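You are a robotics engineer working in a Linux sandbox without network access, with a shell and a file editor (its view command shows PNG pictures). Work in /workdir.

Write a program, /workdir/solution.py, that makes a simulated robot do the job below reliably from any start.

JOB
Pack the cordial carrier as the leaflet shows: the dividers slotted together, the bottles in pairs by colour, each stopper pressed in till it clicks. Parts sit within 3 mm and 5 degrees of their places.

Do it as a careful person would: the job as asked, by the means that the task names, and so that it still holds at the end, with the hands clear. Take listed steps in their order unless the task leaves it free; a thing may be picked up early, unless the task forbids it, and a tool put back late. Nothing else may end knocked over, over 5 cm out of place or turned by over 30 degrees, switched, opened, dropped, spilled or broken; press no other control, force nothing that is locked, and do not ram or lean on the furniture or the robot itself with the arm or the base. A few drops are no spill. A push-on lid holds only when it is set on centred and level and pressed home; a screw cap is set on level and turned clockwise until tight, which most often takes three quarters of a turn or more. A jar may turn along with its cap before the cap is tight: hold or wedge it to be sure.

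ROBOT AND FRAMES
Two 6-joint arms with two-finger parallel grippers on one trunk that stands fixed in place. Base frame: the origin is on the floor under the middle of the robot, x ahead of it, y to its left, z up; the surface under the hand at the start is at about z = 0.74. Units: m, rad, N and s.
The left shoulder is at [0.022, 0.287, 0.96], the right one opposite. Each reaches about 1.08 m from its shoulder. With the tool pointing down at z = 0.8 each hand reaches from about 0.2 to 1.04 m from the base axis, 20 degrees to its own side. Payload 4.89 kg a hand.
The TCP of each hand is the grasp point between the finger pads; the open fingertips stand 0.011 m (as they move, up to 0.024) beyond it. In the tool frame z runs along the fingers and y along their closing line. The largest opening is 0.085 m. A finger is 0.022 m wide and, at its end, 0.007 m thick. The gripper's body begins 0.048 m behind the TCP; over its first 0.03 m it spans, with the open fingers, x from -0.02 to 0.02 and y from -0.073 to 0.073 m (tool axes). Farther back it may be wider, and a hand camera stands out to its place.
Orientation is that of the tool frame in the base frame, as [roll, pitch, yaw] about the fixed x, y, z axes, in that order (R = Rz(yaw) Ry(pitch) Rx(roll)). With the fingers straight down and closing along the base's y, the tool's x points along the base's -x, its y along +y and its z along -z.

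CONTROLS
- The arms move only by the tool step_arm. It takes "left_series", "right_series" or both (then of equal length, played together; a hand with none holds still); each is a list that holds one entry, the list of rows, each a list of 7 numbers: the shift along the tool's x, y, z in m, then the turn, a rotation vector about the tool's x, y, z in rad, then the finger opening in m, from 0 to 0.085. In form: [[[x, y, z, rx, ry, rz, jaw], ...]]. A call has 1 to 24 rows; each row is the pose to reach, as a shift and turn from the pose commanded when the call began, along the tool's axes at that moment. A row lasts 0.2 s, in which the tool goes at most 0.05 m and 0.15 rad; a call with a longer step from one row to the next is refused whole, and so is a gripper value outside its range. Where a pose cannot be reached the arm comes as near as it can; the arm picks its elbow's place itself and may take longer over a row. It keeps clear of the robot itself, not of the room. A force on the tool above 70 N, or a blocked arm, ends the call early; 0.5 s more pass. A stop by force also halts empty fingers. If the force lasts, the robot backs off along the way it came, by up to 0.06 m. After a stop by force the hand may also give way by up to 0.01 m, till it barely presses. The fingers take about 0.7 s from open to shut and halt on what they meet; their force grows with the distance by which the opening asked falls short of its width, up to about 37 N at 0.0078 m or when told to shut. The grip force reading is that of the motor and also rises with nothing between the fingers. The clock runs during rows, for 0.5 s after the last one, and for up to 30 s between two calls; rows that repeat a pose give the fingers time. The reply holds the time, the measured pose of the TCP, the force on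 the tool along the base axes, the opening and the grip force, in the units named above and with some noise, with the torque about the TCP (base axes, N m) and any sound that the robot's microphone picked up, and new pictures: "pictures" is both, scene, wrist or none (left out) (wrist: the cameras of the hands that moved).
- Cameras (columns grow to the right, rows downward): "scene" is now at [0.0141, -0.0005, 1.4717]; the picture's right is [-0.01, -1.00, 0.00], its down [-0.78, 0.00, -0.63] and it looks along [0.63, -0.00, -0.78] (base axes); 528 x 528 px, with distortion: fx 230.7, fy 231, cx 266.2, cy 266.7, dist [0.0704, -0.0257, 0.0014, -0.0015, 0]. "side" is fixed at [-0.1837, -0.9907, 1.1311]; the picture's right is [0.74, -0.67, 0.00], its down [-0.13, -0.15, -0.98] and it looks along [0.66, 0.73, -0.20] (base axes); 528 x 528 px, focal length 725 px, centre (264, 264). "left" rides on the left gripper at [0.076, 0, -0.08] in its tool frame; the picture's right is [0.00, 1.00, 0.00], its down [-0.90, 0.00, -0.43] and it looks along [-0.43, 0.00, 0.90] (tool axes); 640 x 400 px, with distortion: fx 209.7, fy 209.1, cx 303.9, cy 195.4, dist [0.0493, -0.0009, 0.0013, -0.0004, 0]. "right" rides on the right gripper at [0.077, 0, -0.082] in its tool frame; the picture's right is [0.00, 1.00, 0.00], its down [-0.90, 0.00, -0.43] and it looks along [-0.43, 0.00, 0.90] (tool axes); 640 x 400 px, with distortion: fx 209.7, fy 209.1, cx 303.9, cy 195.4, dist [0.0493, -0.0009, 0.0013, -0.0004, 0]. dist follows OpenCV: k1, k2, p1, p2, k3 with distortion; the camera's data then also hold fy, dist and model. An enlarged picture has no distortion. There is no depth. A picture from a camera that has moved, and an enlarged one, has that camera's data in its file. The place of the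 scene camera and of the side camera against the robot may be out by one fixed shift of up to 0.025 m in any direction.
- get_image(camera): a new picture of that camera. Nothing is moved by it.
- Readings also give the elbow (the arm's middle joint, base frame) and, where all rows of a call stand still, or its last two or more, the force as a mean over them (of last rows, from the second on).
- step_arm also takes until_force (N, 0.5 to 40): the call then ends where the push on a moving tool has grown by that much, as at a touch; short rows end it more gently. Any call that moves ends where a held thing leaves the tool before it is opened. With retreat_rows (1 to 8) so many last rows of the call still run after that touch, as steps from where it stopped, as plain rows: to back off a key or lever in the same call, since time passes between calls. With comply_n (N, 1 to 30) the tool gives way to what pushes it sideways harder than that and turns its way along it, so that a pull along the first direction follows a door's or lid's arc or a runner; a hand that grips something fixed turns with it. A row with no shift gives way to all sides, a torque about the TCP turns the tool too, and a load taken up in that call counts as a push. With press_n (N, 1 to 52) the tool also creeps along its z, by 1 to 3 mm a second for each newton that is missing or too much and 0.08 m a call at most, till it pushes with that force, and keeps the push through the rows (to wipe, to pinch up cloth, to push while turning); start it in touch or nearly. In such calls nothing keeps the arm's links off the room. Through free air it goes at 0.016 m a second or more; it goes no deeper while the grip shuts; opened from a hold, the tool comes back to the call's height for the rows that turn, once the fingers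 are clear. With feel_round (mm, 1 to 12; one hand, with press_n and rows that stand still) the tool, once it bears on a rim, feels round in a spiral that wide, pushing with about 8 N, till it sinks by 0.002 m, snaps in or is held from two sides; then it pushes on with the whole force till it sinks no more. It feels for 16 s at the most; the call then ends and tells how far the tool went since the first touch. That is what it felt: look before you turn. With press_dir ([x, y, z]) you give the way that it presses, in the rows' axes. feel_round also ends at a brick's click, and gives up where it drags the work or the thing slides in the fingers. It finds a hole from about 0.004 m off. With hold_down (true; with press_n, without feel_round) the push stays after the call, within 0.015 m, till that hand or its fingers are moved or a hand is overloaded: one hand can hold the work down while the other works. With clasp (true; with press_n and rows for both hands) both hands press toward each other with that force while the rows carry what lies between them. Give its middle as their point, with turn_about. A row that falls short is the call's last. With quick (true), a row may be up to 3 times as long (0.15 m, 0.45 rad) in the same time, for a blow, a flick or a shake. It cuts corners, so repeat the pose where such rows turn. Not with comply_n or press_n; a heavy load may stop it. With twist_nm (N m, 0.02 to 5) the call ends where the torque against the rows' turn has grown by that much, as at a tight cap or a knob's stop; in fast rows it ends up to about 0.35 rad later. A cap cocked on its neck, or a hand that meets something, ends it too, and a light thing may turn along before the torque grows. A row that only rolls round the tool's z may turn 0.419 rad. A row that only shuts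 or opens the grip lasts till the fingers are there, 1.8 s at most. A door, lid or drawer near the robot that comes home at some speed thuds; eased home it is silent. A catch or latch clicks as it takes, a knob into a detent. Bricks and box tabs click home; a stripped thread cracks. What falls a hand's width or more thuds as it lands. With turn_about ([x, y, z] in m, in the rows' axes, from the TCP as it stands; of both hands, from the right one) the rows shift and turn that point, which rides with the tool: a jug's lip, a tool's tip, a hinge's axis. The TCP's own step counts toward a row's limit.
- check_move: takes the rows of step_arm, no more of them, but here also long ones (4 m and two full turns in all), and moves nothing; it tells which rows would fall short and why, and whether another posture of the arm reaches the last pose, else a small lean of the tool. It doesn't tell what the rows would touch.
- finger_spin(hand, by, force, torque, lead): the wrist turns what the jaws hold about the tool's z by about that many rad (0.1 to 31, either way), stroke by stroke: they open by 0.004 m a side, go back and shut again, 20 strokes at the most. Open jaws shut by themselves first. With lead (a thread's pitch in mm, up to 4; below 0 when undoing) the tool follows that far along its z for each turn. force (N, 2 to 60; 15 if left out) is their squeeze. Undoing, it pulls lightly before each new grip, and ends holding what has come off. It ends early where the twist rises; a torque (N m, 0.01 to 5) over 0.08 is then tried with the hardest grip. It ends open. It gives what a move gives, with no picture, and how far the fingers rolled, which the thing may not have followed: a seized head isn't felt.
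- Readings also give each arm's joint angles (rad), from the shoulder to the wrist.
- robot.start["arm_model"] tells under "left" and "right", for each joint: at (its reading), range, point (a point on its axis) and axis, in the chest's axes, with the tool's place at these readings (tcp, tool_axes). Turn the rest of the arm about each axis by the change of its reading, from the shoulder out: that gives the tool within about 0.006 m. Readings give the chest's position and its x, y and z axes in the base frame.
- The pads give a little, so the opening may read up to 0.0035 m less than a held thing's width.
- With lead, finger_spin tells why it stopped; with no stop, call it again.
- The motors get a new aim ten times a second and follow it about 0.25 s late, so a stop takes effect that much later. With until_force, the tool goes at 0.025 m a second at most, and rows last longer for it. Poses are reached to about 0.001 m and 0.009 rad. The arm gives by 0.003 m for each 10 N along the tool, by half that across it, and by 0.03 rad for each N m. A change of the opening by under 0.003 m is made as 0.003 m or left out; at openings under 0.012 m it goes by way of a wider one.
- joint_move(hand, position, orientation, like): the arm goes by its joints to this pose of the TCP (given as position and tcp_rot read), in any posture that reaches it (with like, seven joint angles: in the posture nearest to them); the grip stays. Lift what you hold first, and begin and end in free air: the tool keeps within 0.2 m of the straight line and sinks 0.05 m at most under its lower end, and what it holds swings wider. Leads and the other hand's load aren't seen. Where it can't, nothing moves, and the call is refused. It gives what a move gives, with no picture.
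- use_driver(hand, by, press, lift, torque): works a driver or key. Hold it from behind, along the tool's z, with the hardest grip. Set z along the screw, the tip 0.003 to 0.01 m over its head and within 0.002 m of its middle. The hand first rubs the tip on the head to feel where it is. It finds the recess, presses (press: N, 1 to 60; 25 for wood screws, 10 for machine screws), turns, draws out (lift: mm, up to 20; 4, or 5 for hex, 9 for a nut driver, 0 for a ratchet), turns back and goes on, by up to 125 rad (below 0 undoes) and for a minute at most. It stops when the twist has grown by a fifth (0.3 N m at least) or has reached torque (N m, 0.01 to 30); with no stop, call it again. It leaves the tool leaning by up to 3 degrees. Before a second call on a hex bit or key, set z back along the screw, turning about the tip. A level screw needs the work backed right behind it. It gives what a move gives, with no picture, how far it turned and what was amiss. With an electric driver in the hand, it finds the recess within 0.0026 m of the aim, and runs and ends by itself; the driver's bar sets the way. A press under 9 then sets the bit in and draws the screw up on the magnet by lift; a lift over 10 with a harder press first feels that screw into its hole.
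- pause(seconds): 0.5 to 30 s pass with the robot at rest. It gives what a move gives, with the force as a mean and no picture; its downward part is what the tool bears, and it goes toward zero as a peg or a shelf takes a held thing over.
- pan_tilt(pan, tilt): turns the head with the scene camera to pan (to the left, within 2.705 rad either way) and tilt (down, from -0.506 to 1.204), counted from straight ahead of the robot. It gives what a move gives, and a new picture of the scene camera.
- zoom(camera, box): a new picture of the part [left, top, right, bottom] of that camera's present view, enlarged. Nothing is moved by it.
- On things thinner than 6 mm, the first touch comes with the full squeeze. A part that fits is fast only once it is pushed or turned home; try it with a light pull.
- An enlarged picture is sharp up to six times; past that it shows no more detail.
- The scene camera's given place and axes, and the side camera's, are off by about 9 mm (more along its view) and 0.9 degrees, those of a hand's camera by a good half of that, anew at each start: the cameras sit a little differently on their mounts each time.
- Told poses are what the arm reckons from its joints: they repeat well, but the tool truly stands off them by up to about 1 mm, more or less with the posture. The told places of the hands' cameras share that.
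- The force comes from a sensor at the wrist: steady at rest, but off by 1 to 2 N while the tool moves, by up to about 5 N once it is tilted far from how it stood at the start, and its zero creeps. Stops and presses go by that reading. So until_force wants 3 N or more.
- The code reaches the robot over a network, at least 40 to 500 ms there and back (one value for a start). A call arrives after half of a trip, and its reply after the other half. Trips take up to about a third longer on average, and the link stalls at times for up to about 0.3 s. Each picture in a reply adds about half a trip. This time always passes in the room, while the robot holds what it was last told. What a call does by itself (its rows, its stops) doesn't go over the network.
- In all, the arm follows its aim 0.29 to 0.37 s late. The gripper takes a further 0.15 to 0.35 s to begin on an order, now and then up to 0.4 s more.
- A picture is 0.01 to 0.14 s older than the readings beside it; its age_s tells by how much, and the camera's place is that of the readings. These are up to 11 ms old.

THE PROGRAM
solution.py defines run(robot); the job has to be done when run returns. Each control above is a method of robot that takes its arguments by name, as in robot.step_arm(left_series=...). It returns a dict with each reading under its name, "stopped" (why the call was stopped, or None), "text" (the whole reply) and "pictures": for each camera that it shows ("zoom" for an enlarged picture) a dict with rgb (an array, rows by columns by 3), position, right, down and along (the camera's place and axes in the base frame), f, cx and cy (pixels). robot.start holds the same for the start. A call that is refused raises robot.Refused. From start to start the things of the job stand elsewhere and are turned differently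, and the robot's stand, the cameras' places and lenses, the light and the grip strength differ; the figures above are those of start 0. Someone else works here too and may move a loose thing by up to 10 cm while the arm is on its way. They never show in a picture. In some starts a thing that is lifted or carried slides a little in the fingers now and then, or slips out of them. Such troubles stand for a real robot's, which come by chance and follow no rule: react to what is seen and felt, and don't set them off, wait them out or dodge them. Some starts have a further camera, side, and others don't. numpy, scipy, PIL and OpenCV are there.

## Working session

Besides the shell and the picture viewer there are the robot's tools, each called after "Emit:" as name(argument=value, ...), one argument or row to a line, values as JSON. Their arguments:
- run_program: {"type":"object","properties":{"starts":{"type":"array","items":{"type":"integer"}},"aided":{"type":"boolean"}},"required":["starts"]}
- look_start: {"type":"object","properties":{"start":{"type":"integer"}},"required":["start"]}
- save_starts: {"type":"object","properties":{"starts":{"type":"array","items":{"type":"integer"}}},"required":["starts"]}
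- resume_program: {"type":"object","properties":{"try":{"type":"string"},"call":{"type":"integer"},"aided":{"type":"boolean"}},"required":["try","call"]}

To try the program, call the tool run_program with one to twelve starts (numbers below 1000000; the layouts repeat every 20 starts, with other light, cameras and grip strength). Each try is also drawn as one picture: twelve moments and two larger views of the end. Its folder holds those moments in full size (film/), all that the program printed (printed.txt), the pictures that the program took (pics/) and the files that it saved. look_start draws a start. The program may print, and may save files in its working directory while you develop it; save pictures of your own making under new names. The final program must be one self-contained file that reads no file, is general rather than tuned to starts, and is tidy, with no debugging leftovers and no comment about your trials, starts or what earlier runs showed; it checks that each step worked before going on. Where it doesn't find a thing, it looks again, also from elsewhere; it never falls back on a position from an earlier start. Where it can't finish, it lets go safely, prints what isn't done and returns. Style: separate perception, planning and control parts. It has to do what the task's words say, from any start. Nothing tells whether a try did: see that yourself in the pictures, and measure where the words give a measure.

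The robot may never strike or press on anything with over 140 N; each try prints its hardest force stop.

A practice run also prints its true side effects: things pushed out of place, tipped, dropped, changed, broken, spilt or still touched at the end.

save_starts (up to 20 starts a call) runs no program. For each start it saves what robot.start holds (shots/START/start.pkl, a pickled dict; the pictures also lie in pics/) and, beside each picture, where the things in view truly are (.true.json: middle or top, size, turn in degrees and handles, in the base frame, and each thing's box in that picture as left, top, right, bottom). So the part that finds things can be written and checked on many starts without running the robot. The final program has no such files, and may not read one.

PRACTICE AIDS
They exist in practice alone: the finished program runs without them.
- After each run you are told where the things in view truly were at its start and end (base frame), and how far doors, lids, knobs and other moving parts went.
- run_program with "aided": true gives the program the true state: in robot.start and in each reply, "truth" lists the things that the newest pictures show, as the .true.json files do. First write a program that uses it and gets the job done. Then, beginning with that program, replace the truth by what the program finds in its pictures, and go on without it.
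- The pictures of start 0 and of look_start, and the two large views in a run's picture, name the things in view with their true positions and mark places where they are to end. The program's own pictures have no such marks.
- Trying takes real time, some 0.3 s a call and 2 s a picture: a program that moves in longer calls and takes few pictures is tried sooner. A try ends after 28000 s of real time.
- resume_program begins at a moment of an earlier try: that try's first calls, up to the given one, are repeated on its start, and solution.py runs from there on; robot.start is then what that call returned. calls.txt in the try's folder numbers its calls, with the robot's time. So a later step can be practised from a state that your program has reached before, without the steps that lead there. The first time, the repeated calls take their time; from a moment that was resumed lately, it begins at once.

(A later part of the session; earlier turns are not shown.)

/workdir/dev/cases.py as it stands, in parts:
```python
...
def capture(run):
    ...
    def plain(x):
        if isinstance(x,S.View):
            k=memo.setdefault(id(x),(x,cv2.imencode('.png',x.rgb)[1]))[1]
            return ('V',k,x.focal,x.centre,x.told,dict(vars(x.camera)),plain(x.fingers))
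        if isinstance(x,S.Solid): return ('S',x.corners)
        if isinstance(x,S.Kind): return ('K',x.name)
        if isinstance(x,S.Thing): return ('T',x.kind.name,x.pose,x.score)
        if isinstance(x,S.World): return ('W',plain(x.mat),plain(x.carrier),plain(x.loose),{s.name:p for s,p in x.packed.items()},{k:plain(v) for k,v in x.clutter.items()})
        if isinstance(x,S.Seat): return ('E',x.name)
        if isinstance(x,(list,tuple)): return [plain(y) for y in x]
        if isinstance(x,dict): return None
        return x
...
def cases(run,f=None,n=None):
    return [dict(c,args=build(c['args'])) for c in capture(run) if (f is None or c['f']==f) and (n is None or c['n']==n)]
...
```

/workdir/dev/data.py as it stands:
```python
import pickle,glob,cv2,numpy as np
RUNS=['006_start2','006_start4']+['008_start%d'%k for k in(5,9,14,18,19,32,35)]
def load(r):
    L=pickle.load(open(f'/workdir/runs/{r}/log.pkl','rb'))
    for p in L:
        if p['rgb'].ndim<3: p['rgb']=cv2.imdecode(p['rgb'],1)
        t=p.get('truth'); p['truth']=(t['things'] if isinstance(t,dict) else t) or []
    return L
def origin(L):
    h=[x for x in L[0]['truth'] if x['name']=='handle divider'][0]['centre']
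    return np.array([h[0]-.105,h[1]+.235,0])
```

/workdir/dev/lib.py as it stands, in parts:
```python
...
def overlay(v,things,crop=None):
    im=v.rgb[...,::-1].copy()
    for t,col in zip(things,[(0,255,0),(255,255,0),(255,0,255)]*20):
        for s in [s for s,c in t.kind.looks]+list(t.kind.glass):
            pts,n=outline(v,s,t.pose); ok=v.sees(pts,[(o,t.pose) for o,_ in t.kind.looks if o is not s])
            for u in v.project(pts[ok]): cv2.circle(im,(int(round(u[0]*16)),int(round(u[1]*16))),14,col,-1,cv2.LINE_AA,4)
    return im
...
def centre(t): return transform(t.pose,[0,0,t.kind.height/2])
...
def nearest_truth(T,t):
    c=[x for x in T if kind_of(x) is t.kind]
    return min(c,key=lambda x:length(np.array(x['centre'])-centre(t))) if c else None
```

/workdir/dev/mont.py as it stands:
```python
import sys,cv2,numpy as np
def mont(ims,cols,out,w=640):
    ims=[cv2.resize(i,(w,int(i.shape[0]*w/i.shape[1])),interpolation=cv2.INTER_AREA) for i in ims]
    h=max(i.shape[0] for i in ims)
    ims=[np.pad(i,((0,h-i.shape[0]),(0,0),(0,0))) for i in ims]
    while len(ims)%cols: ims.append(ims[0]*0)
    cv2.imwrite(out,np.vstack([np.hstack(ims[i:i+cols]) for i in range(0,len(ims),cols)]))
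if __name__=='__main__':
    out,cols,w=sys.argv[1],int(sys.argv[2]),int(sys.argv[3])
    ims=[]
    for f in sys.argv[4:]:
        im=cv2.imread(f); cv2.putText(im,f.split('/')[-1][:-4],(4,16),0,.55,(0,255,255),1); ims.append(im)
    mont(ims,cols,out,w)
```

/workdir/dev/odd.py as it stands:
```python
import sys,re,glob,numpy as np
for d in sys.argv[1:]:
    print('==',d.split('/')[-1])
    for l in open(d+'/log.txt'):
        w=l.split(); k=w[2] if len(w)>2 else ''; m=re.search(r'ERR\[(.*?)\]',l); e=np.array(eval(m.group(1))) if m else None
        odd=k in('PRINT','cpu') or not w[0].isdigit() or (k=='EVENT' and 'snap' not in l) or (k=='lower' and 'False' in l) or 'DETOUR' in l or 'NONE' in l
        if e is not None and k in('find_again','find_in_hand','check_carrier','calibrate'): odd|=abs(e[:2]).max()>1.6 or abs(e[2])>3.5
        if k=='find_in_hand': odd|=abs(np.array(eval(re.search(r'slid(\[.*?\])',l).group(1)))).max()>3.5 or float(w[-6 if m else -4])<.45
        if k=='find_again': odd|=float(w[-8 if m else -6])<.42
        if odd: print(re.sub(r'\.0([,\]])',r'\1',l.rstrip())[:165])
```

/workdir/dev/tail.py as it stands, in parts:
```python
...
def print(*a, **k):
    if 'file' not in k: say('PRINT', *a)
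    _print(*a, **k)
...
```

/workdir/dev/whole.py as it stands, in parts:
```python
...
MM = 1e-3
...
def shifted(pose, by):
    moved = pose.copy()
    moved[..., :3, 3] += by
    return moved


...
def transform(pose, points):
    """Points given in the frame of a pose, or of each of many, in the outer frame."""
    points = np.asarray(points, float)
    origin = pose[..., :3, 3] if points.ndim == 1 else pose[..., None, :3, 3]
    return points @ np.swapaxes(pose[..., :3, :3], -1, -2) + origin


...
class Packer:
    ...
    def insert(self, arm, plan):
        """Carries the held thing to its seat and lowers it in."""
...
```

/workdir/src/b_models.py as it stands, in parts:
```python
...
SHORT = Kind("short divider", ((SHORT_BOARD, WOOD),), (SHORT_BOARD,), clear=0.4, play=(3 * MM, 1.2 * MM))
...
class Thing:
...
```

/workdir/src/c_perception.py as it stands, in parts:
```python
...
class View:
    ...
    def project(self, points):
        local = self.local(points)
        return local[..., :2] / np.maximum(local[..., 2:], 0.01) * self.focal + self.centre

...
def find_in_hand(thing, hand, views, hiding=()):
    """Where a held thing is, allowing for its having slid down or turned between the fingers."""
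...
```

```bash
cd /workdir && python dev/odd.py runs/010_start19 runs/010_start2 | cut -c1-150; grep -n "feel" runs/010_start19/log.txt | head
```

```text
== 010_start19
31 57 find_again short  0.41 [978,68.6,780.9] t0 ERR[188,218.6,-1.1] T0 moved[-0.1,1.2,-0] fill 0.47
31 57 find_again short  0.45 [990,-52.6,782.8] t0 ERR[200,97.4,0.8] T0 moved[0.1,1.4,0] fill 0.42
31 57 find_again short  0.47 [986.3,-122.1,780.7] t0 ERR[196.3,27.9,-1.3] T0 moved[-0.2,-0.1,-0] fill 0.68
31 57 find_again short  0.56 [683.1,-114.2,781.4] t0 ERR[-106.9,35.8,-0.6] T0 moved[-4.7,-1.4,0] fill 0.46
31 57 find_again short  0.61 [683.8,29,781.5] t0 ERR[-106.2,179,-0.5] T0 moved[-4.8,0.1,0] fill 0.53
31 57 find_again short  0.42 [991.8,-322,781.2] t0 ERR[201.8,-112,-0.8] T0 moved[0,-2.1,-0] fill 0.29
31 57 find_again short  0.15 [809.3,-294.1,780.7] t0 ERR[19.3,-84.1,-1.3] T0 moved[-0.6,-3.9,-0] fill 0.28
31 57 find_again short  0.17 [803.9,-293.1,780.6] t0 ERR[13.9,-83.1,-1.4] T0 moved[-1.6,-4.4,-0.1] fill 0.26
31 57 find_again short  0.45 [753.6,-398,780.2] t0 ERR[-36.4,-188,-1.8] T0 moved[-4,-0,-0.1] fill 0.33
131 229 find_in_hand short  0.75 [820.7,33.6,878.7] t0 ERR[1.7,0.6,-0.3] T2 slid[-0.1,-0.3,-0.9][-0.2,-0.1,0.2]
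152 271 find_in_hand short  0.75 [820.3,-21.9,917.7] t1 ERR[0.3,1.1,-5.3] T0 slid[0.9,0.5,-6][-0.1,-1.4,0]
157 276 find_in_hand short  0.84 [819,-23.1,880.1] t0 ERR[-0,0.9,-4.9] T1 slid[-0.3,-0.1,0.2][-0.3,0.7,0.1]
223 414 plan_step near yellow bottle left DETOUR [91,44,0]>[30,-45,0] cost 10.5
412 792 find_in_hand stoppe 0.87 [848.3,61.8,917.4] t0 ERR[1.3,1.8,-0.6] T1 slid[0.2,0.3,-0.5][-0,0.3,0.1]
427 825 PRINT stopper of the far yellow bottle: the right hand fell short of its aim
439 852 PRINT stopper of the far yellow bottle: the right hand fell short of its aim
440 854 PRINT Giving up: the right hand fell short of its aim
443 864 PRINT Not done: stopper of the far yellow bottle, stopper of the far red bottle, stopper of the far purple bottle, stopper of the near yellow 
443 864 cpu 64
== 010_start2
31 47 find_again handle 0.32 [833.1,-270.9,823] t0 ERR[8.1,9.1,5] T0 moved[0.4,4.5,0.1] fill 0.58
31 47 find_again short  0.40 [891.7,29.2,783] t0 ERR[201.7,229.2,1] T0 moved[0.3,-1.4,0] fill 0.45
31 47 find_again short  0.42 [589.2,-6.8,782.3] t0 ERR[-100.8,193.2,0.3] T0 moved[0.1,4.9,0] fill 0.37
31 47 find_again short  0.60 [892,-89.6,782.1] t0 ERR[202,110.4,0.1] T0 moved[0,0.4,-0] fill 0.36
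31 47 find_again short  0.51 [891.6,-366.5,782.4] t0 ERR[201.6,-106.5,0.4] T0 moved[-0,-0.1,0] fill 0.64
31 47 find_again short  0.19 [707.2,-341.4,783.4] t0 ERR[17.2,-81.4,1.4] T0 moved[-1.3,0.1,0.1] fill 0.29
31 47 find_again short  0.19 [707.1,-341.4,783.5] t0 ERR[17.1,-81.4,1.5] T0 moved[-1.2,0.1,0.1] fill 0.29
124 180 find_in_hand short  0.67 [720.4,-15.1,910.7] t1 ERR[1.4,0.9,-13.3] T0 slid[0.2,0.6,-13.6][-0.5,0.5,0.3]
130 185 find_in_hand short  0.76 [722.8,-16.3,880.8] t2 ERR[2.8,0.7,-12.2] T1 slid[1.6,0.1,1.2][0.2,-1.6,0.2]
133 196 lower False [0.2,0.9,-11.6]
137 200 find_in_hand short  0.74 [721.1,-15.6,880.1] t0 ERR[3.1,0.4,-11.9] T1 slid[-0,-0.3,0.4][0.1,0.3,0.1]
142 209 lower False [0.2,-0,42.7]
146 211 find_in_hand short  0.78 [719.8,-13.6,881.4] t0 ERR[2.8,0.4,-10.6] T1 slid[-0.2,-0.1,1][-0,0.2,-0.1]
149 222 lower False [0.4,0,-10.8]
153 226 find_in_hand short  0.75 [720.3,-15.7,879.4] t0 ERR[2.3,0.3,-9.6] T1 slid[-0.2,0.3,0.9][0,0.1,-0.1]
158 239 lower False [0.3,-0.1,-10]
162 242 find_in_hand short  0.75 [723,-15,879.1] t0 ERR[2,1,-8.9] T1 slid[-0.1,0.1,0.9][-0,0.1,-0]
164 248 lower False [1.1,0.1,50.4]
168 250 find_in_hand short  0.76 [718.5,-14.5,880.5] t0 ERR[3.5,0.5,-9.5] T3 slid[0.1,-0.1,-0.6][0.2,0.2,0.1]
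172 258 lower False [0.3,-0.5,44.8]
176 260 find_in_hand short  0.76 [720.4,-12.5,881.2] t2 ERR[1.4,0.5,-8.8] T3 slid[-1.3,0.1,1.2][-0.1,2,-0.1]
182 275 lower False [-0.2,0.6,-8.8]
186 278 find_in_hand short  0.75 [721.6,-16.1,877.3] t0 ERR[2.6,0.9,-8.7] T1 slid[0.2,0.1,0.2][-0.1,0.3,-0]
188 283 lower False [0.4,0.1,52]
192 285 find_in_hand short  0.70 [726.3,-16,882.7] t0 ERR[1.3,1,-6.3] T2 slid[0,-0.1,2][-0.2,-0.2,-0]
195 292 lower False [0.3,0.3,55.4]
196 293 PRINT left short divider: it does not go in
201 299 find_in_hand short  0.82 [690.8,-198.7,814.2] t1 ERR[1.8,1.3,-2.8] T0 slid[-0,0.1,3.9][0.2,0.6,-0.4]
220 327 find_again handle 0.30 [833.5,-272.4,821.8] t0 ERR[8.5,7.6,3.8] T0 moved[0.4,2.7,0.1] fill 0.59
220 327 find_again short  0.37 [891.6,42.6,782.4] t0 ERR[202.6,242.6,0.4] T0 moved[0.2,-0.5,-0] fill 0.45
220 327 find_again short  0.45 [588.8,-4.5,782.5] t0 ERR[-100.2,195.5,0.5] T0 moved[-0,-1.3,0] fill 0.36
220 327 find_again short  0.58 [891.8,-100.2,782.7] t0 ERR[202.8,99.8,0.7] T0 moved[-0,6.1,0] fill 0.37
220 327 find_again short  0.55 [892.3,-367.8,782.3] t0 ERR[202.3,-107.8,0.3] T0 moved[0.1,4.9,0] fill 0.59
220 327 find_again short  0.18 [707.9,-342.1,782.2] t0 ERR[17.9,-82.1,0.2] T0 moved[-4.7,-0.4,0] fill 0.29
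220 327 find_again short  0.18 [708.1,-342.1,782.6] t0 ERR[18.1,-82.1,0.6] T0 moved[-0.3,-0.3,-0] fill 0.29
261 384 check_carrier carrie 0.90 [720.7,-43.1,786.2] t0 ERR[0.7,1.9,0.2] T0[0.5]
263 384 find_in_hand short  0.73 [722.6,-15.6,915.1] t2 ERR[1.6,1.4,-8.9] T0 slid[1.1,0.4,-9.7][-0.4,-1.5,0.2]
267 389 check_carrier carrie 0.88 [721.1,-43.3,786.2] t0 ERR[1.1,1.7,0.2] T0[0.5]
269 389 find_in_hand short  0.78 [720,-14.2,881.4] t0 ERR[2,0.8,-7.6] T2 slid[0.2,0.1,1.2][0.1,0.3,0]
293 429 find_in_hand short  0.79 [725.3,-71.1,917.6] t8 ERR[5.3,-0.1,-6.4] T0 slid[4.8,0.5,-7.1][-0.4,-7.8,0.4]
297 434 check_carrier carrie 0.84 [722.4,-43.4,786.2] t0 ERR[2.4,0.6,0.2] T0[0.7]
299 434 find_in_hand short  0.79 [721.8,-71.5,882.3] t0 ERR[4.8,0.5,-4.7] T8 slid[-0.1,0,2.3][0,0.1,0.1]
302 442 lower False [-0.1,0.5,44.1]
306 444 find_in_hand short  0.76 [721.5,-71.1,881.2] t2 ERR[5.5,0.9,-3.8] T15 slid[-1.3,-0,1][0.1,2,0.2]
311 453 lower False [1,-0.4,44.2]
313 455 check_carrier carrie 0.82 [719.5,-44.9,786.2] t0 ERR[3.5,1.1,0.2] T0[-0.9]
315 455 find_in_hand short  0.71 [719,-71.1,882.2] t0 ERR[6,0.9,-2.8] T17 slid[-0,-0,2.3][0,0.2,0.1]
319 464 lower False [0.9,-0.3,36.2]
321 467 check_carrier carrie 0.84 [716,-45.5,786.2] t0 ERR[2,1.5,0.2] T0[-1.7]
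323 467 find_in_hand short  0.64 [719.4,-74.3,879.2] t0 ERR[8.4,0.7,-3.8] T24 slid[0,0.2,-1][0.3,0.1,0.2]
325 474 lower False [0.8,0.4,33.1]
327 476 check_carrier carrie 0.80 [716.7,-45.5,786.2] t0 ERR[2.7,1.5,0.2] T0[-1.9]
329 476 find_in_hand short  0.64 [716.5,-73.3,881.1] t2 ERR[7.5,0.7,-3.9] T27 slid[-1.3,0.3,0.8][-0.1,2.2,-0.1]
332 484 lower False [-0,0.2,33.3]
336 486 find_in_hand short  0.63 [710.1,-73.6,880.8] t2 ERR[7.1,0.4,-3.2] T30 slid[-1.3,-0.3,0.8][0.1,2,-0.1]
341 496 lower False [0.4,-0.7,35.1]
345 499 find_in_hand short  0.62 [712.2,-72.2,879.6] t0 ERR[7.2,0.8,-3.4] T29 slid[0,0.1,-0.2][-0.1,-0.2,-0.1]
349 508 lower False [0.1,0.7,34.8]
351 510 check_carrier carrie 0.88 [714.8,-45.9,786.2] t0 ERR[1.8,1.1,0.2] T0[-2.2]
353 510 find_in_hand short  0.59 [713.4,-76.6,878.9] t1 ERR[7.4,0.4,-5.1] T29 slid[0,-0.3,-1.2][-0,-0.3,-0.1]
355 517 lower False [-0,-0.3,32.5]
357 519 check_carrier carrie 0.89 [718.6,-46.3,786.2] t0 ERR[1.6,1.7,0.2] T0[-1.3]
359 519 find_in_hand short  0.64 [719.9,-73.9,875] t0 ERR[6.9,0.1,-11] T29 slid[0.2,0.3,-5.6][0,0.4,0.2]
362 528 lower False [0,0.6,14.6]
363 531 PRINT right short divider: it does not go in
368 536 find_in_hand short  0.36 [691,-259.1,813.8] t0 ERR[10,0.9,-11.2] T45 slid[-0.2,-0.3,2.3][0.7,-0,0.1]
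373 542 find_in_hand short  0.36 [691,-259.4,814.2] t0 ERR[10,0.6,-8.8] T45 slid[-0.1,0.3,2.4][0.3,0.1,0.3]
387 562 find_again handle 0.30 [833.4,-272.1,821.9] t0 ERR[8.4,7.9,3.9] T0 moved[0.4,2.7,0.1] fill 0.60
387 562 find_again short  0.38 [891.3,19,783.5] t0 ERR[176.3,40,-6.5] T0 moved[0.3,-1.5,0] fill 0.42
387 562 find_again short  0.40 [589,-23.2,782.5] t0 ERR[-126,-2.2,-7.5] T0 moved[-0,3.3,0] fill 0.37
387 562 find_again short  0.40 [589,-16.8,782.4] t0 ERR[-126,4.2,-7.6] T0 moved[0,3.3,0] fill 0.37
387 562 find_again short  0.60 [891.7,-99.2,782.6] t0 ERR[176.7,-78.2,-7.4] T0 moved[-0.1,6.3,0] fill 0.37
387 562 find_again short  0.52 [891.9,-368.7,782.3] t0 ERR[243.9,-108.7,0.3] T0 moved[0.1,4.9,0] fill 0.61
387 562 find_again short  0.19 [709.7,-341.4,782.1] t0 ERR[61.7,-81.4,0.1] T0 moved[-4.1,-0.1,0] fill 0.29
387 562 find_again short  0.19 [708.3,-341.4,782.3] t0 ERR[60.3,-81.4,0.3] T0 moved[-0.1,-0,0] fill 0.30
435 630 find_in_hand short  0.76 [719.5,-73.7,914.1] t2 ERR[2.5,0.3,-10.9] T0 slid[1.4,0.4,-11.2][-0.3,-1.4,0.4]
441 635 find_in_hand short  0.84 [714.1,-75.2,881.3] t0 ERR[2.1,0.8,-9.7] T1 slid[0,0.2,1.2][0,0.4,0.1]
445 647 lower False [0.8,0.1,-9.1]
449 650 find_in_hand short  0.86 [714.2,-75.1,876.9] t1 ERR[2.2,0.9,-10.1] T1 slid[0.1,0.1,-0.8][0,0.2,0.1]
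452 658 lower False [-0.2,-0.2,44.2]
456 660 find_in_hand short  0.83 [713.4,-73.8,880.6] t0 ERR[2.4,0.2,-9.4] T1 slid[-0.1,-0,0.9][0,0.2,0]
460 672 lower False [0.5,0.4,-9.7]
464 675 find_in_hand short  0.81 [714.9,-77.5,879] t0 ERR[1.9,0.5,-7] T1 slid[-0.1,0,1.9][0,0.2,-0]
488 717 find_in_hand handle 0.74 [715.6,-47.8,960.5] t0 ERR[0.6,2.2,-0.5] T0 slid[0.4,-0.1,-1.3][0,0.1,0.2]
493 721 find_in_hand handle 0.75 [714.3,-48.9,916.2] t0 ERR[0.3,2.1,0.2] T0 slid[0.1,-0.1,-0.1][0.1,-0.1,0]
519 770 find_in_hand yellow 0.69 [751.9,7.4,907.6] t0 ERR[1.9,1.4,-0.4] T0 slid[-0.1,0.3,-0.7][0,0.1,0.1]
541 809 find_in_hand yellow 0.66 [680.5,9.2,996.9] t2 ERR[0.5,2.2,-1.1] T0 slid[-0.6,-0.5,-1.2][0.1,-1.4,0.2]
546 813 find_in_hand yellow 0.64 [682.7,8.9,908.1] t1 ERR[-0.3,1.9,-0.9] T1 slid[-0,0.2,-0.1][0,-0.3,0.1]
557 836 find_again red bo 0.55 [736.7,216.2,808.9] t0 ERR[1.7,1.2,-1.1] T0 moved[0.5,0.1,0] fill 0.65
567 852 find_in_hand red bo 0.66 [751.9,-49.7,998.9] t1 ERR[1.9,1.3,-1.1] T0 slid[0.3,-0.5,-0.1][0,0.7,-0.1]
572 857 find_in_hand red bo 0.68 [750.1,-47.9,907] t0 ERR[2.1,1.1,-2] T1 slid[-0.1,-0.3,-0.7][-0,0.3,-0]
592 894 find_in_hand red bo 0.68 [680.4,-47.2,998.4] t0 ERR[1.4,1.8,-0.6] T0 slid[0,-0.2,0.5][-0,0.2,0.4]
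597 898 find_in_hand red bo 0.69 [679,-47.1,909] t0 ERR[1,1.9,-0] T0 slid[-0.5,0.1,0.5][0,-0.1,-0]
608 922 find_again purple 0.57 [771.7,120.6,808.3] t0 ERR[1.7,0.6,-1.7] T0 moved[-0.1,0.1,0] fill 0.69
621 941 find_in_hand purple 0.69 [748.3,-104.9,996.9] t1 ERR[2.3,1.1,-2.1] T1 slid[0.5,-0.2,0.1][-0,0.3,0.2]
626 945 find_in_hand purple 0.64 [748,-104.9,908] t0 ERR[2,1.1,-1] T0 slid[-0.1,0.1,0.3][-0,0.4,0.1]
686 1055 find_in_hand stoppe 0.74 [744.7,7.1,918.7] t0 ERR[1.7,2.1,-0.3] T1 slid[0.4,0.5,-0.3][-0,0.1,-0]
691 1065 find_again stoppe 0.89 [744.7,7.5,877.6] t0 ERR[1.7,1.5,-0.4] T0 moved[1.2,0.5,0.1] fill 0.89
714 1109 find_in_hand stoppe 0.69 [743.5,-48,948.9] t0 ERR[2.5,1,-1.1] T0 slid[1.5,0.5,-0.5][0,-0.1,0]
718 1112 find_in_hand stoppe 0.72 [741.7,-48.8,917.9] t1 ERR[1.7,1.2,-1.1] T0 slid[-0.1,0.5,-0.5][-0,0.6,0.1]
723 1121 lower False [-0.1,0,12]
726 1122 find_in_hand stoppe 0.72 [740.8,-47.8,919.4] t3 ERR[1.8,1.2,-0.6] T3 slid[0,0.1,0.2][-0,3.1,-0]
729 1128 lower False [0.3,0.7,12.6]
731 1130 find_again red bo 0.56 [743.4,-48.4,818] t0 ERR[2.4,0.6,0] T0 moved[1.4,-0.9,-0.1] fill 0.18
732 1130 find_in_hand stoppe 0.74 [742.1,-45.9,919.2] t1 ERR[2.1,1.1,-0.8] T1 slid[0,-0.3,0][0,0.7,-0.1]
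740 1143 find_again stoppe 0.82 [743.7,-48.1,877.4] t0 ERR[1.7,0.9,-0.6] T0 moved[0.3,0.3,0.1] fill 0.81
763 1187 find_in_hand stoppe 0.65 [743.8,-104.6,947.6] t0 ERR[1.8,0.4,-0.4] T1 slid[1.9,0.9,-0.8][-0,-0.2,0.1]
767 1190 find_in_hand stoppe 0.68 [741.1,-105.3,919] t1 ERR[2.1,0.7,0] T1 slid[0.3,-0.2,0.1][-0,0.6,0]
772 1200 find_again stoppe 0.86 [740.9,-104.7,877.6] t0 ERR[1.9,0.3,-0.4] T0 moved[1.1,-0.5,0.2] fill 0.80
780 1216 plan_step stopper of the near yellow bottle right DETOUR [-2,8,0]>[-30,10,0] cost 8.3 (5s)
785 1228 find_again stoppe 0.77 [798.7,-395.3,763.6] t89 ERR[1.7,0.7,0.6] T90 moved[0.5,-0.2,-0.1] fill 0.88
834 1314 find_in_hand stoppe 0.62 [689.9,8.5,918.6] t0 ERR[1.9,0.5,0.6] T2 slid[0.5,-0.4,-0.4][0.2,0.3,-0.1]
842 1327 find_again stoppe 0.79 [691.3,10.4,878.3] t0 ERR[2.3,0.4,0.3] T0 moved[0.5,-0.3,1.1] fill 0.64
850 1345 plan_step stopper of the near red bottle right DETOUR [-95,50,-0]>[-30,-40,0] cost 18.5 (4s)
888 1428 find_again stoppe 0.71 [624.7,160.8,762.8] t92 ERR[0.7,1.8,-0.2] T90 moved[0.2,0.3,0] fill 0.84
901 1450 find_in_hand stoppe 0.56 [686.8,-47.3,949.2] t0 ERR[1.8,0.7,0.2] T2 slid[0.4,-0.6,-0.2][0.2,-0.1,-0.1]
905 1453 find_in_hand stoppe 0.56 [687.6,-46.8,919.5] t0 ERR[2.6,0.2,0.5] T2 slid[0.5,-0.5,-0.4][-0.1,-0.1,0]
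913 1466 find_again stoppe 0.78 [688.2,-48.5,878.4] t0 ERR[2.2,0.5,0.4] T0 moved[0.9,-0.3,0.9] fill 0.88
923 1486 plan_step stopper of the near purple bottle left DETOUR [-61,-40,-0]>[60,50,0] cost 21.5
936 1515 find_in_hand stoppe 0.39 [674.6,162.5,794.8] t90 ERR[0.6,1.5,-0.2] T90 slid[-0.3,-0.3,-0.3][-0,-0.4,0]
940 1520 find_in_hand stoppe 0.41 [673.8,162.6,794] t90 ERR[0.8,1.6,-0] T90 slid[-0.3,0.1,-0.2][0,-0.4,-0]
974 1578 find_again purple 0.57 [686.7,-104.7,818.4] t0 ERR[1.7,0.3,0.4] T0 moved[1.1,-1.9,0.2] fill 0.57
982 1590 find_again stoppe 0.80 [686.7,-104.4,878.1] t0 ERR[2.7,0.6,0.1] T0 moved[-0,0.3,0.5] fill 0.86
993 1612 PRINT stopper of the near purple bottle: the left hand fell short of its aim
1003 1634 PRINT stopper of the near purple bottle: the left hand fell short of its aim
1014 1657 PRINT stopper of the near purple bottle: the left hand fell short of its aim
1016 1659 find_again stoppe 0.79 [688,-105.3,877.7] t0 ERR[1,1.7,0.7] T0 moved[1.2,-0.6,0] fill 0.60
1025 1680 PRINT stopper of the near purple bottle: the left hand fell short of its aim
1035 1702 PRINT stopper of the near purple bottle: the left hand fell short of its aim
1044 1722 PRINT stopper of the near purple bottle: the left hand fell short of its aim
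1056 1746 PRINT stopper of the near purple bottle: the left hand fell short of its aim
1067 1769 PRINT stopper of the near purple bottle: the left hand fell short of its aim
1068 1771 PRINT Giving up: the stopper of the near purple bottle could not be packed
1071 1779 PRINT Not done: stopper of the near purple bottle
1071 1779 cpu 134
127:426 823 feel False 32 F[-0.8, 0.5, 29.0] 
130:437 845 feel False 32 F[-1.6, -0.1, 30.9] 
131:438 850 feel False 40 F[-1.1, 0.6, 58.8] 
```

```bash
cd /workdir && python dev/calls.py 010_start19 420 440 | cut -c1-220; echo; python dev/calls.py 010_start2 982 1004 | cut -c1-220
```

```text
420 r 2  aim [0.852 0.065 0.937] [ 30.2 -16.    0. ] err [-0.1  0.4 -0. ] 0.4 w0 F [-0.  1. -0.]   ["right joints allow a turn about the tool's z of: [3.142, -2.793]"]
421 r 2  aim [0.852 0.065 0.929] [ 30.2 -16.   -0. ] err [-0.1 -1.1 -0.1] 0.3 w0 F [-0.  1. -0.]   ["right joints allow a turn about the tool's z of: [3.142, -2.793]"]
422 r 2  aim [0.852 0.065 0.929] [ 30.1 -15.8   0.3] err [0.6 0.4 0. ] 0.1 w0 F [-1.  1. -1.]   ["right joints allow a turn about the tool's z of: [3.142, -2.793]"]
423 r 2  aim [0.852 0.065 0.929] [ 30.1 -15.9   0.3] err [0.  0.4 0.2] 0.0 w0 F [-0.  0. -0.]   ["right joints allow a turn about the tool's z of: [3.142, -2.793]"]
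424 r 10 7 aim [0.852 0.066 0.911] [ 30.1 -15.9   0.3] err [ 0.  -0.1  6.7] 0.1 w0 F [0. 1. 1.]  stopped in row 10 ["right joints allow a turn about the tool's z of: [3.142, -2.793]"]
425 r 22 32 aim [0.852 0.066 0.897] [ 30.1 -15.8   0.3] err [ 0.7  0.5 18.2] 0.9 w0 F [-1.  0. 29.]   ["right joints allow a turn about the tool's z of: [3.142, -2.793]", 'heard: snap']
426 r 5  aim [0.852 0.065 0.947] [ 30.2 -16.    0. ] err [ -0.2   0.2 -18.6] 0.5 w0 F [-0.  1. -1.]   ["right joints allow a turn about the tool's z of: [3.142, -2.793]"]
427 r 6  aim [0.841 0.059 0.971] [ 30.2 -15.5  -0. ] err [ 0.4 -0.1  0.5] 0.0 w0 F [ 0.  1. -1.]   ["right joints allow a turn about the tool's z of: [3.142, -2.793]"]
428 zoom {'camera': 'right', 'box': [246, 142, 353, 209]}
429 r 2  aim [0.852 0.065 0.972] [ 30.2 -16.    0. ] err [-0.2 -0.4 -0.8] 0.5 w0 F [-1.  1. -1.]   ["right joints allow a turn about the tool's z of: [3.142, -2.793]"]
430 r 3  aim [0.852 0.065 0.936] [ 30.2 -16.    0. ] err [-0.2  0.1  0.8] 0.4 w0 F [-0.  1. -1.]   ["right joints allow a turn about the tool's z of: [3.142, -2.793]"]
431 r 2  aim [0.852 0.065 0.928] [ 30.2 -16.   -0. ] err [ 0.9  0.3 -0.4] 0.2 w0 F [ 0.  1. -0.]   ["right joints allow a turn about the tool's z of: [3.142, -2.793]"]
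432 r 2  aim [0.851 0.065 0.929] [ 30.3 -16.   -0.2] err [ 0.2 -0.5  0.3] 0.0 w0 F [-0.  1. -0.]   ["right joints allow a turn about the tool's z of: [3.142, -2.793]"]
433 r 2  aim [0.851 0.065 0.928] [ 30.3 -16.   -0.2] err [-1.  -0.1 -0.3] 0.0 w0 F [-0.  1. -0.]   ["right joints allow a turn about the tool's z of: [3.142, -2.793]"]
434 r 2  aim [0.852 0.065 0.928] [ 30.3 -16.   -0.2] err [ 0.6  0.6 -0.1] 0.0 w0 F [ 0.  1. -0.]   ["right joints allow a turn about the tool's z of: [3.142, -2.793]"]
435 r 10 7 aim [0.852 0.065 0.91 ] [ 30.3 -16.   -0.2] err [ 0.1 -0.   6.2] 0.2 w0 F [-0.  1.  1.]  stopped in row 10 ["right joints allow a turn about the tool's z of: [3.142, -2.793]"]
436 r 22 32 aim [0.852 0.065 0.896] [ 30.3 -16.2  -0.3] err [ 0.8  0.3 19.6] 0.9 w0 F [-2. -0. 31.]   ["right joints allow a turn about the tool's z of: [3.142, -2.793]"]
437 r 22 40 aim [0.853 0.066 0.896] [ 30.3 -17.   -0.4] err [ 0.2 -0.  19.6] 1.0 w0 F [-1.  1. 59.]   ["right joints allow a turn about the tool's z of: [3.142, -2.793]"]
438 r 5  aim [0.852 0.065 0.946] [ 30.2 -16.    0. ] err [  0.7   0.2 -30.3] 1.1 w0 F [ 2.  2. 13.]   ["right joints allow a turn about the tool's z of: [3.142, -2.793]"]
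439 r 6  aim [0.842 0.059 0.96 ] [ 30.2 -14.9   0.1] err [-0.7 -0.1 -9.2] 0.6 w0 F [-0.  1. -1.]   ["right joints allow a turn about the tool's z of: [3.142, -2.793]"]
440 r 6  aim [0.832 0.055 1.08 ] [ 30.2 -14.3   0.3] err [ 1.1 -0.1 -0.1] 0.0 w0 F [ 0.  1. -1.]   ["right joints allow a turn about the tool's z of: [3.142, -2.793]"]

982 l 2  aim [ 0.634 -0.09   0.923] [-17.5 -50.1   0.2] err [0.1 0.1 0. ] 0.0 w0 F [2. 1. 0.]   ["left joints allow a turn about the tool's z of: [3.142, -2.793]"]
983 l 2  aim [ 0.634 -0.09   0.951] [-17.5 -50.1   0.2] err [-0.2 -0.3  0. ] 0.0 w0 F [2. 0. 0.]   ["left joints allow a turn about the tool's z of: [3.142, -2.793]"]
984 l 8  aim [ 0.686 -0.107  0.951] [-17.5   0.    0. ] err [-0.3  0.3  0.1] 0.2 w0 F [0. 0. 1.]   ["left joints allow a turn about the tool's z of: [3.142, -2.793]"]
985 l 2  aim [ 0.686 -0.107  0.936] [-17.5   0.    0. ] err [-0.4  0.1 -0.4] 0.4 w0 F [ 0. -0.  0.]   ["left joints allow a turn about the tool's z of: [3.142, -2.793]"]
986 l 2  aim [ 0.686 -0.107  0.928] [-17.5   0.    0. ] err [ 0.9 -0.2  0.5] 0.3 w0 F [ 1. -1.  0.]   ["left joints allow a turn about the tool's z of: [3.142, -2.793]"]
987 l 2  aim [ 0.686 -0.106  0.928] [-17.3  -0.2   0.1] err [-0.1 -0.1 -0.2] 0.0 w0 F [ 0. -0.  1.]   ["left joints allow a turn about the tool's z of: [3.142, -2.793]"]
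988 l 2  aim [ 0.685 -0.107  0.928] [-17.3  -0.2   0.1] err [ 0.  -0.1  0.2] 0.0 w0 F [ 0. -0.  0.]   ["left joints allow a turn about the tool's z of: [3.142, -2.793]"]
989 l 2  aim [ 0.685 -0.107  0.928] [-17.3  -0.2   0.1] err [-0.   0.1 -0.2] 0.0 w0 F [0. 0. 0.]   ["left joints allow a turn about the tool's z of: [3.142, -2.793]"]
990 l 11 7 aim [ 0.685 -0.106  0.909] [-17.3  -0.2   0.1] err [-0.1 -0.2  5.9] 0.0 w0 F [0. 0. 2.]  stopped in row 11 ["left joints allow a turn about the tool's z of: [3.142, -2.793]"]
991 l 22 32 aim [ 0.685 -0.107  0.895] [-17.3  -0.2   0.1] err [ 0.8 -0.6 18.3] 0.4 w0 F [-2.  2. 33.]   ["left joints allow a turn about the tool's z of: [3.142, -2.793]", 'heard: snap']
992 l 5  aim [ 0.686 -0.107  0.946] [-17.5   0.    0. ] err [ -0.7   1.2 -18.6] 0.2 w0 F [ 0.  0. -0.]   ["left joints allow a turn about the tool's z of: [3.142, -2.793]"]
993 l 6  aim [ 0.685 -0.105  0.973] [-17.3   0.1  -0.1] err [ 0.2 -0.5  0.2] 0.0 w0 F [0. 0. 1.]   ["left joints allow a turn about the tool's z of: [3.142, -2.793]"]
994 zoom {'camera': 'left', 'box': [251, 158, 358, 224]}
995 l 2  aim [ 0.685 -0.106  0.973] [-17.3   0.    0. ] err [ 0.4 -0.7 -0.3] 0.1 w0 F [ 0. -0.  1.]   ["left joints allow a turn about the tool's z of: [3.142, -2.793]"]
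996 l 3  aim [ 0.685 -0.106  0.936] [-17.3   0.    0. ] err [-0.3  0.7 -0. ] 0.1 w0 F [0. 0. 1.]   ["left joints allow a turn about the tool's z of: [3.142, -2.793]"]
997 l 2  aim [ 0.685 -0.106  0.928] [-17.3   0.    0. ] err [-0.2 -0.6  0.8] 0.5 w0 F [1. 1. 1.]   ["left joints allow a turn about the tool's z of: [3.142, -2.793]"]
998 l 2  aim [ 0.685 -0.106  0.928] [-17.3   0.2  -0.1] err [-0.4  0.1 -0.2] 0.1 w0 F [-0. -0.  1.]   ["left joints allow a turn about the tool's z of: [3.142, -2.793]"]
999 l 11 7 aim [ 0.684 -0.106  0.909] [-17.3   0.1  -0.1] err [ 0.4 -0.4  4.9] 0.0 w0 F [1. 0. 1.]  stopped in row 11 ["left joints allow a turn about the tool's z of: [3.142, -2.793]"]
1000 l 22 32 aim [ 0.685 -0.106  0.894] [-17.3   0.1  -0.1] err [ 0.7 -0.4 20.1] 0.3 w0 F [0. 1. 4.]  stopped in row 21 ["left joints allow a turn about the tool's z of: [3.142, -2.793]"]
1001 l 22 40 aim [ 0.685 -0.107  0.894] [-17.3  -0.2  -0.2] err [-0.2  0.2 19.4] 0.5 w0 F [-2.  1. 37.]   ["left joints allow a turn about the tool's z of: [3.142, -2.793]"]
1002 l 5  aim [ 0.685 -0.106  0.946] [-17.3   0.    0. ] err [ -0.6   0.3 -20.5] 0.6 w0 F [ 1. -0. -0.]   ["left joints allow a turn about the tool's z of: [3.142, -2.793]"]
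1003 l 6  aim [ 0.685 -0.106  0.97 ] [-17.3   0.6   0.1] err [0.  0.3 0.3] 0.0 w0 F [-0.  1. -1.]   ["left joints allow a turn about the tool's z of: [3.142, -2.793]"]
1004 zoom {'camera': 'left', 'box': [251, 160, 358, 227]}
```

```bash
cd /workdir && python - <<'P'
import pickle
L=pickle.load(open('runs/010_start19/log.pkl','rb'))
for i in (424,425,426,427): print(i,L[i][2]['text'][:1200] if i in(425,) else '', [k for k in L[i][2]] if i==425 else '')
P
```

```text
424  
425 time: 822.7
left_position: [0.3997, 0.5583, 1.0824]
left_tcp_rot: [3.14, 0.003, 3.14]
left_contact_force: [0.4, -0.1, 0.2]
left_ft_torque: [0.01, 0.03, -0.01]
left_width: 0.038
left_grip_force: 0.1
left_joint angles: [-0.759, -0.358, 0.0, 2.018, 1.662, 1.571, -0.761]
left_elbow: [-0.0429, 0.312, 1.3579]
right_position: [0.8525, 0.066, 0.9157]
right_tcp_rot: [3.138, 0.291, -2.615]
right_contact_force: [-0.8, 0.5, 29.0]
right_ft_torque: [-0.24, 0.16, -0.03]
right_width: 0.0
right_grip_force: 24.5
right_joint angles: [0.394, 1.04, 0.0, 0.674, 2.002, 1.529, -0.127]
right_elbow: [0.3959, -0.2729, 1.175]
right joints allow a turn about the tool's z of: [3.142, -2.793]
chest position: [-0.0007, 0.0, 0.9599]
chest axes: [[1.0, 0.0, 0.0009], [0.0, 1.0, 0.0001], [-0.0009, -0.0001, 1.0]]
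head pan, tilt: [0.122, 0.735]
heard: snap ['stopped', 'text', 'time', 'left_position', 'left_tcp_rot', 'left_contact_force', 'left_ft_torque', 'left_width', 'left_grip_force', 'left_joint angles', 'left_elbow', 'right_position', 'right_tcp_rot', 'right_contact_force', 'right_ft_torque', 'right_width', 'right_grip_force', 'right_joint angles', 'right_elbow', "right joints allow a turn about the tool's z of", 'chest position', 'chest axes', 'head pan, tilt', 'heard', 'truth', 'pictures']
426  
427  
```

```bash
cd /workdir && cat dev/mont.py; nproc; (for r in 010_start2 010_start5 010_start9 010_start18 010_start19 010_start0 010_start4 010_start12; do echo $r; done | xargs -P 4 -n 1 python dev/cases.py) 2>&1 | grep -v "^stopper\|^left\|^right\|^Not\|^Giv\|^The\|^far\|^near"
```

```text
Shell command timed out.
Tool interaction exceeded 880.0 seconds.
```

```bash

```

```text
(no output)
```

```bash
cd /workdir; nproc; free -g | head -2; pgrep -af cases.py | head; ls -la runs/010_*/cases.pkl; cat dev/mont.py
```

```text
2
               total        used        free      shared  buff/cache   available
Mem:               3           0           3           0           0           3
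import sys,cv2,numpy as np
def mont(ims,cols,out,w=640):
    ims=[cv2.resize(i,(w,int(i.shape[0]*w/i.shape[1])),interpolation=cv2.INTER_AREA) for i in ims]
    h=max(i.shape[0] for i in ims)
    ims=[np.pad(i,((0,h-i.shape[0]),(0,0),(0,0))) for i in ims]
    while len(ims)%cols: ims.append(ims[0]*0)
    cv2.imwrite(out,np.vstack([np.hstack(ims[i:i+cols]) for i in range(0,len(ims),cols)]))
if __name__=='__main__':
    out,cols,w=sys.argv[1],int(sys.argv[2]),int(sys.argv[3])
    ims=[]
    for f in sys.argv[4:]:
        im=cv2.imread(f); cv2.putText(im,f.split('/')[-1][:-4],(4,16),0,.55,(0,255,255),1); ims.append(im)
    mont(ims,cols,out,w)ls: cannot access 'runs/010_*/cases.pkl': No such file or directory
```

```bash
cd /workdir && python - <<'P'
s=open('dev/cases.py').read()
s=s.replace("k=memo.setdefault(id(x),(x,cv2.imencode('.png',x.rgb)[1]))[1]","k=x.__dict__.get('_png')\n            if k is None: k=x._png=cv2.imencode('.png',x.rgb)[1]")
open('dev/cases.py','w').write(s)
P
ls -la runs/010_*/log.pkl; export OMP_NUM_THREADS=1 OPENBLAS_NUM_THREADS=1
nohup sh -c 'for r in 010_start2 010_start5 010_start9 010_start18 010_start19 010_start0 010_start4 010_start12 009_start11; do timeout 900 python dev/cases.py $r | tail -1; done' > /tmp/cap.log 2>&1 &
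sleep 200; cat /tmp/cap.log; free -m | head -2
```

```text
-rw-r--r-- 1 agent agent  63121600 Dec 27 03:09 runs/010_start0/log.pkl
-rw-r--r-- 1 agent agent  57298842 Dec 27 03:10 runs/010_start12/log.pkl
-rw-r--r-- 1 agent agent  66604153 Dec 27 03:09 runs/010_start18/log.pkl
-rw-r--r-- 1 agent agent  48337902 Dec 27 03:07 runs/010_start19/log.pkl
-rw-r--r-- 1 agent agent 105231804 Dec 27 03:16 runs/010_start2/log.pkl
-rw-r--r-- 1 agent agent  60095143 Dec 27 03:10 runs/010_start4/log.pkl
-rw-r--r-- 1 agent agent 167508477 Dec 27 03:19 runs/010_start5/log.pkl
-rw-r--r-- 1 agent agent  47229689 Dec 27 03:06 runs/010_start9/log.pkl
010_start2 239
               total        used        free      shared  buff/cache   available
Mem:            3984         730        2867          13         607        3254
```

```bash
cd /workdir && export OMP_NUM_THREADS=1 && cat > /tmp/v1.py <<'P'
import sys; sys.path.insert(0,'/workdir/dev')
from lib import *
from cases import cases
C=[c for c in cases('010_start2','find_in_hand') if c['n'] in(124,293,315)]
ims=[]
for c in C:
    t,h,views,hid=c['args']
    r=find_in_hand(t,h,views,hid); x=nearest_truth(c['truth'],r)
    tt=Thing(t.kind,shifted(t.pose,np.array(x['centre'])-centre(t)))
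    print(c['n'],x, [v.rgb.shape for v in views])
    for v in views: ims.append(cv2.resize(overlay(v,[tt,r]),(640,640*v.rgb.shape[0]//v.rgb.shape[1])))
mont(ims[0::2]+ims[1::2],3,'/tmp/a.png')
P
timeout 500 python /tmp/v1.py
```

```text
124 {'name': 'short divider', 'centre': [0.719, -0.016, 0.924], 'size': [0.112, 0.006, 0.062], 'yaw': 0.0, 'tilt': 0, 'foot_top_z': [0.893, 0.955]} [(397, 640, 3), (528, 528, 3)]
293 {'name': 'short divider', 'centre': [0.72, -0.071, 0.924], 'size': [0.112, 0.006, 0.062], 'yaw': 0.0, 'tilt': 0, 'foot_top_z': [0.893, 0.955]} [(397, 640, 3), (528, 528, 3)]
315 {'name': 'short divider', 'centre': [0.713, -0.072, 0.885], 'size': [0.112, 0.006, 0.062], 'yaw': 0.0, 'tilt': 17, 'foot_top_z': [0.838, 0.931]} [(397, 640, 3), (528, 528, 3)]
```

View /tmp/a.png

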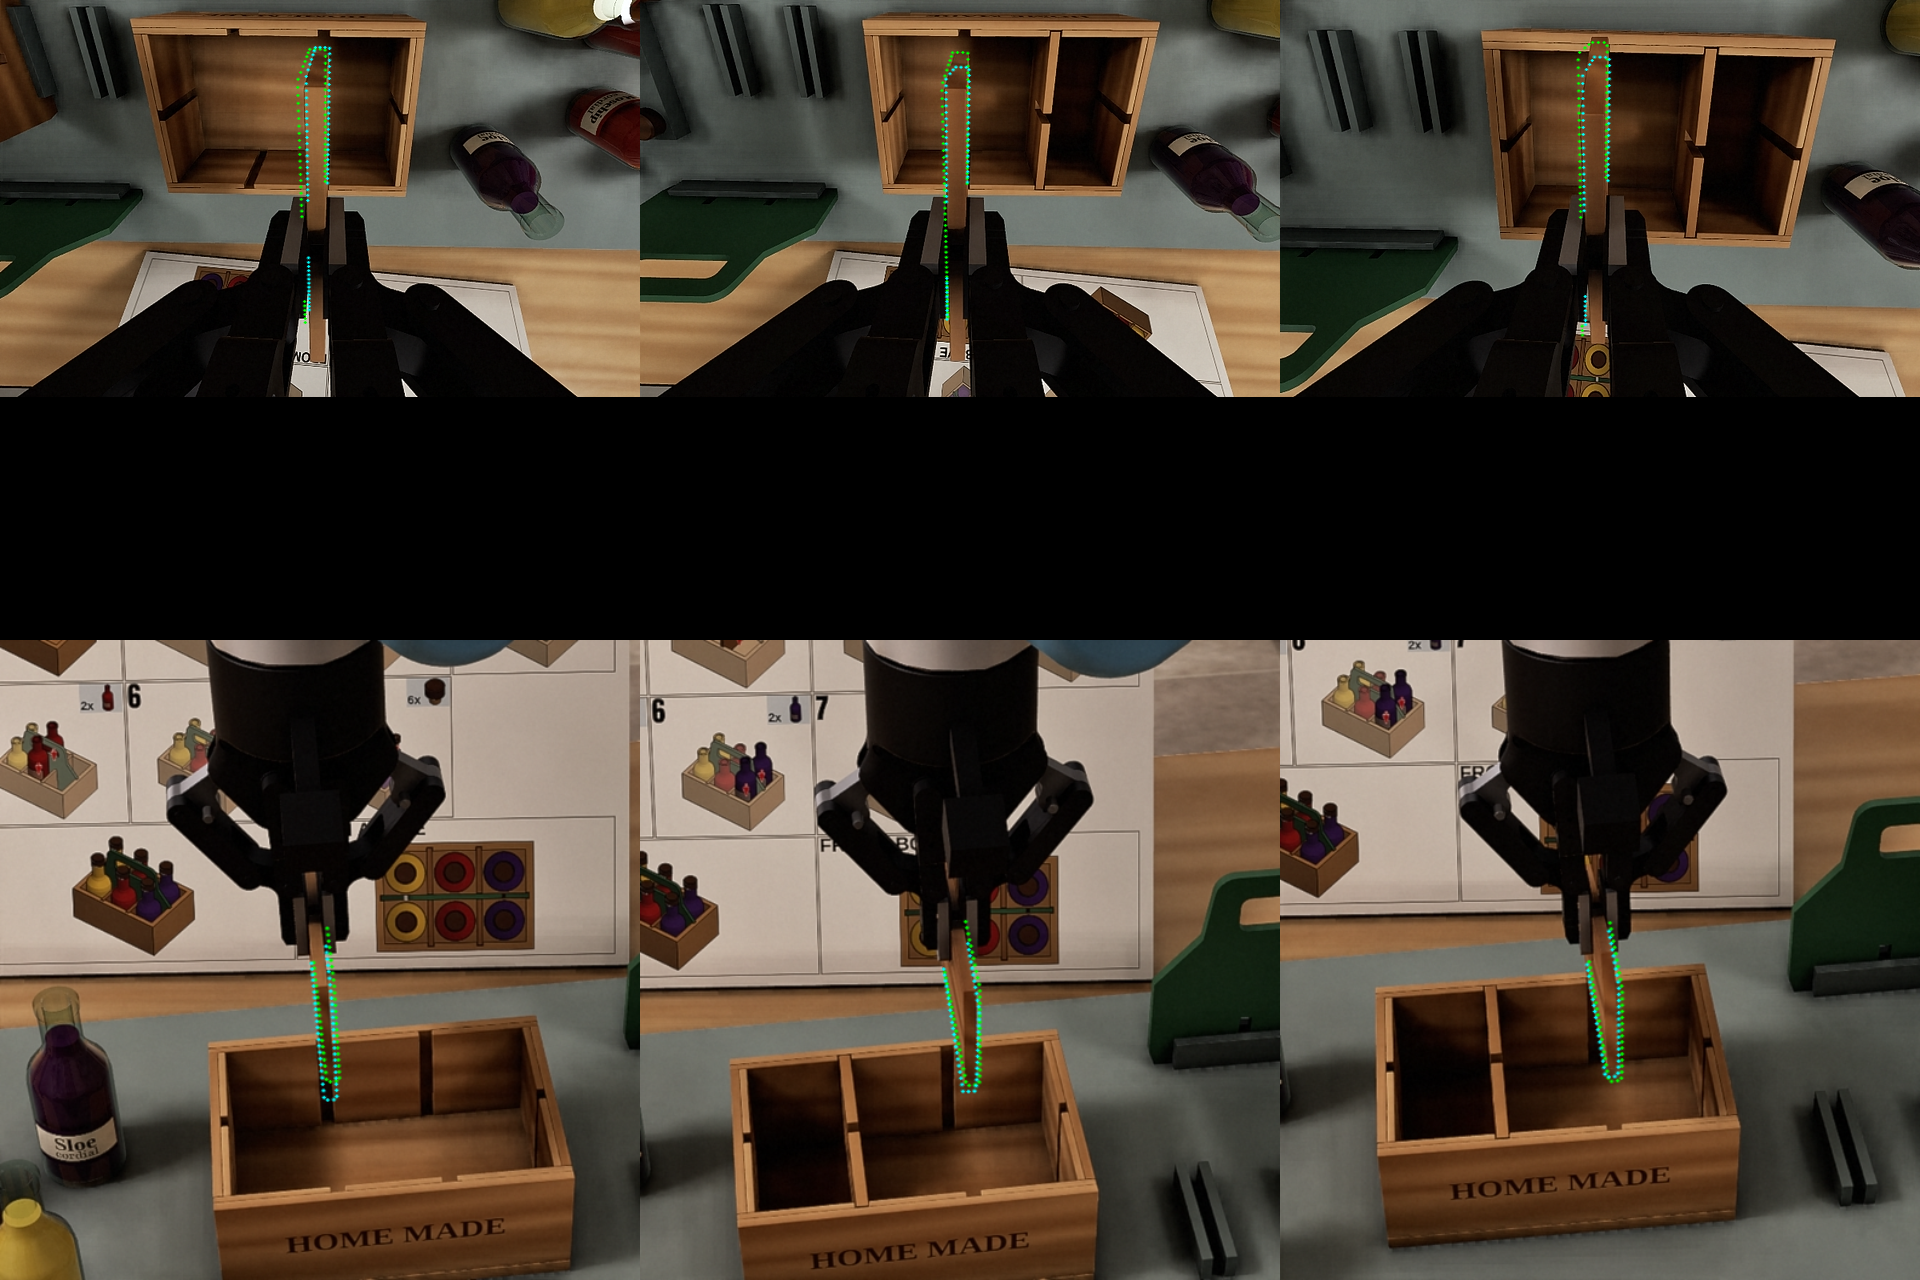

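```bash
cd /workdir && export OMP_NUM_THREADS=1 && cat /tmp/cap.log; cat > /tmp/v2.py <<'P'
import sys; sys.path.insert(0,'/workdir/dev')
from lib import *
from cases import cases
ims=[]
for run in ('010_start2','010_start5'):
  try: C=[c for c in cases(run,'find_in_hand') if c['args'][0].kind is SHORT][:2] if os.path.exists('runs/%s/cases.pkl'%run) else []
  except Exception as e: print(e); continue
  for c in C:
    t,h,views,hid=c['args']; v=views[0]; x=nearest_truth(c['truth'],t)
    pose=shifted(t.pose,np.array(x['centre'])-centre(t))
    ys=np.arange(-8,8,.1)*MM
    for xx in(-50,-35,-20):
        P=transform(pose,np.c_[0*ys+xx*MM*np.sign(pose[0,0]*h[0,0]+pose[1,0]*h[1,0]),ys,0*ys+.062])
        g=cv2.remap(v.rgb.astype(np.float32),v.project(P)[None].astype(np.float32),None,cv2.INTER_CUBIC)[0].sum(1)
        d=np.gradient(g); print(run,c['n'],xx,'edges',(ys[d.argmax()]/MM).round(1),(ys[d.argmin()]/MM).round(1),'w',((ys[d.argmin()]-ys[d.argmax()])/MM).round(1))
    ims.append(cv2.resize(v.rgb[20:380,260:380,::-1],None,fx=3,fy=3,interpolation=cv2.INTER_CUBIC))
mont(ims,4,'/tmp/a.png',360)
P
timeout 500 python /tmp/v2.py
```

```text
010_start2 239
010_start2 124 -50 edges -1.1 5.3 w 6.4
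010_start2 124 -35 edges -1.2 5.2 w 6.4
010_start2 124 -20 edges -1.2 4.8 w 6.0
010_start2 130 -50 edges -1.6 4.6 w 6.2
010_start2 130 -35 edges -1.6 4.8 w 6.4
010_start2 130 -20 edges 5.6 4.4 w -1.2
```

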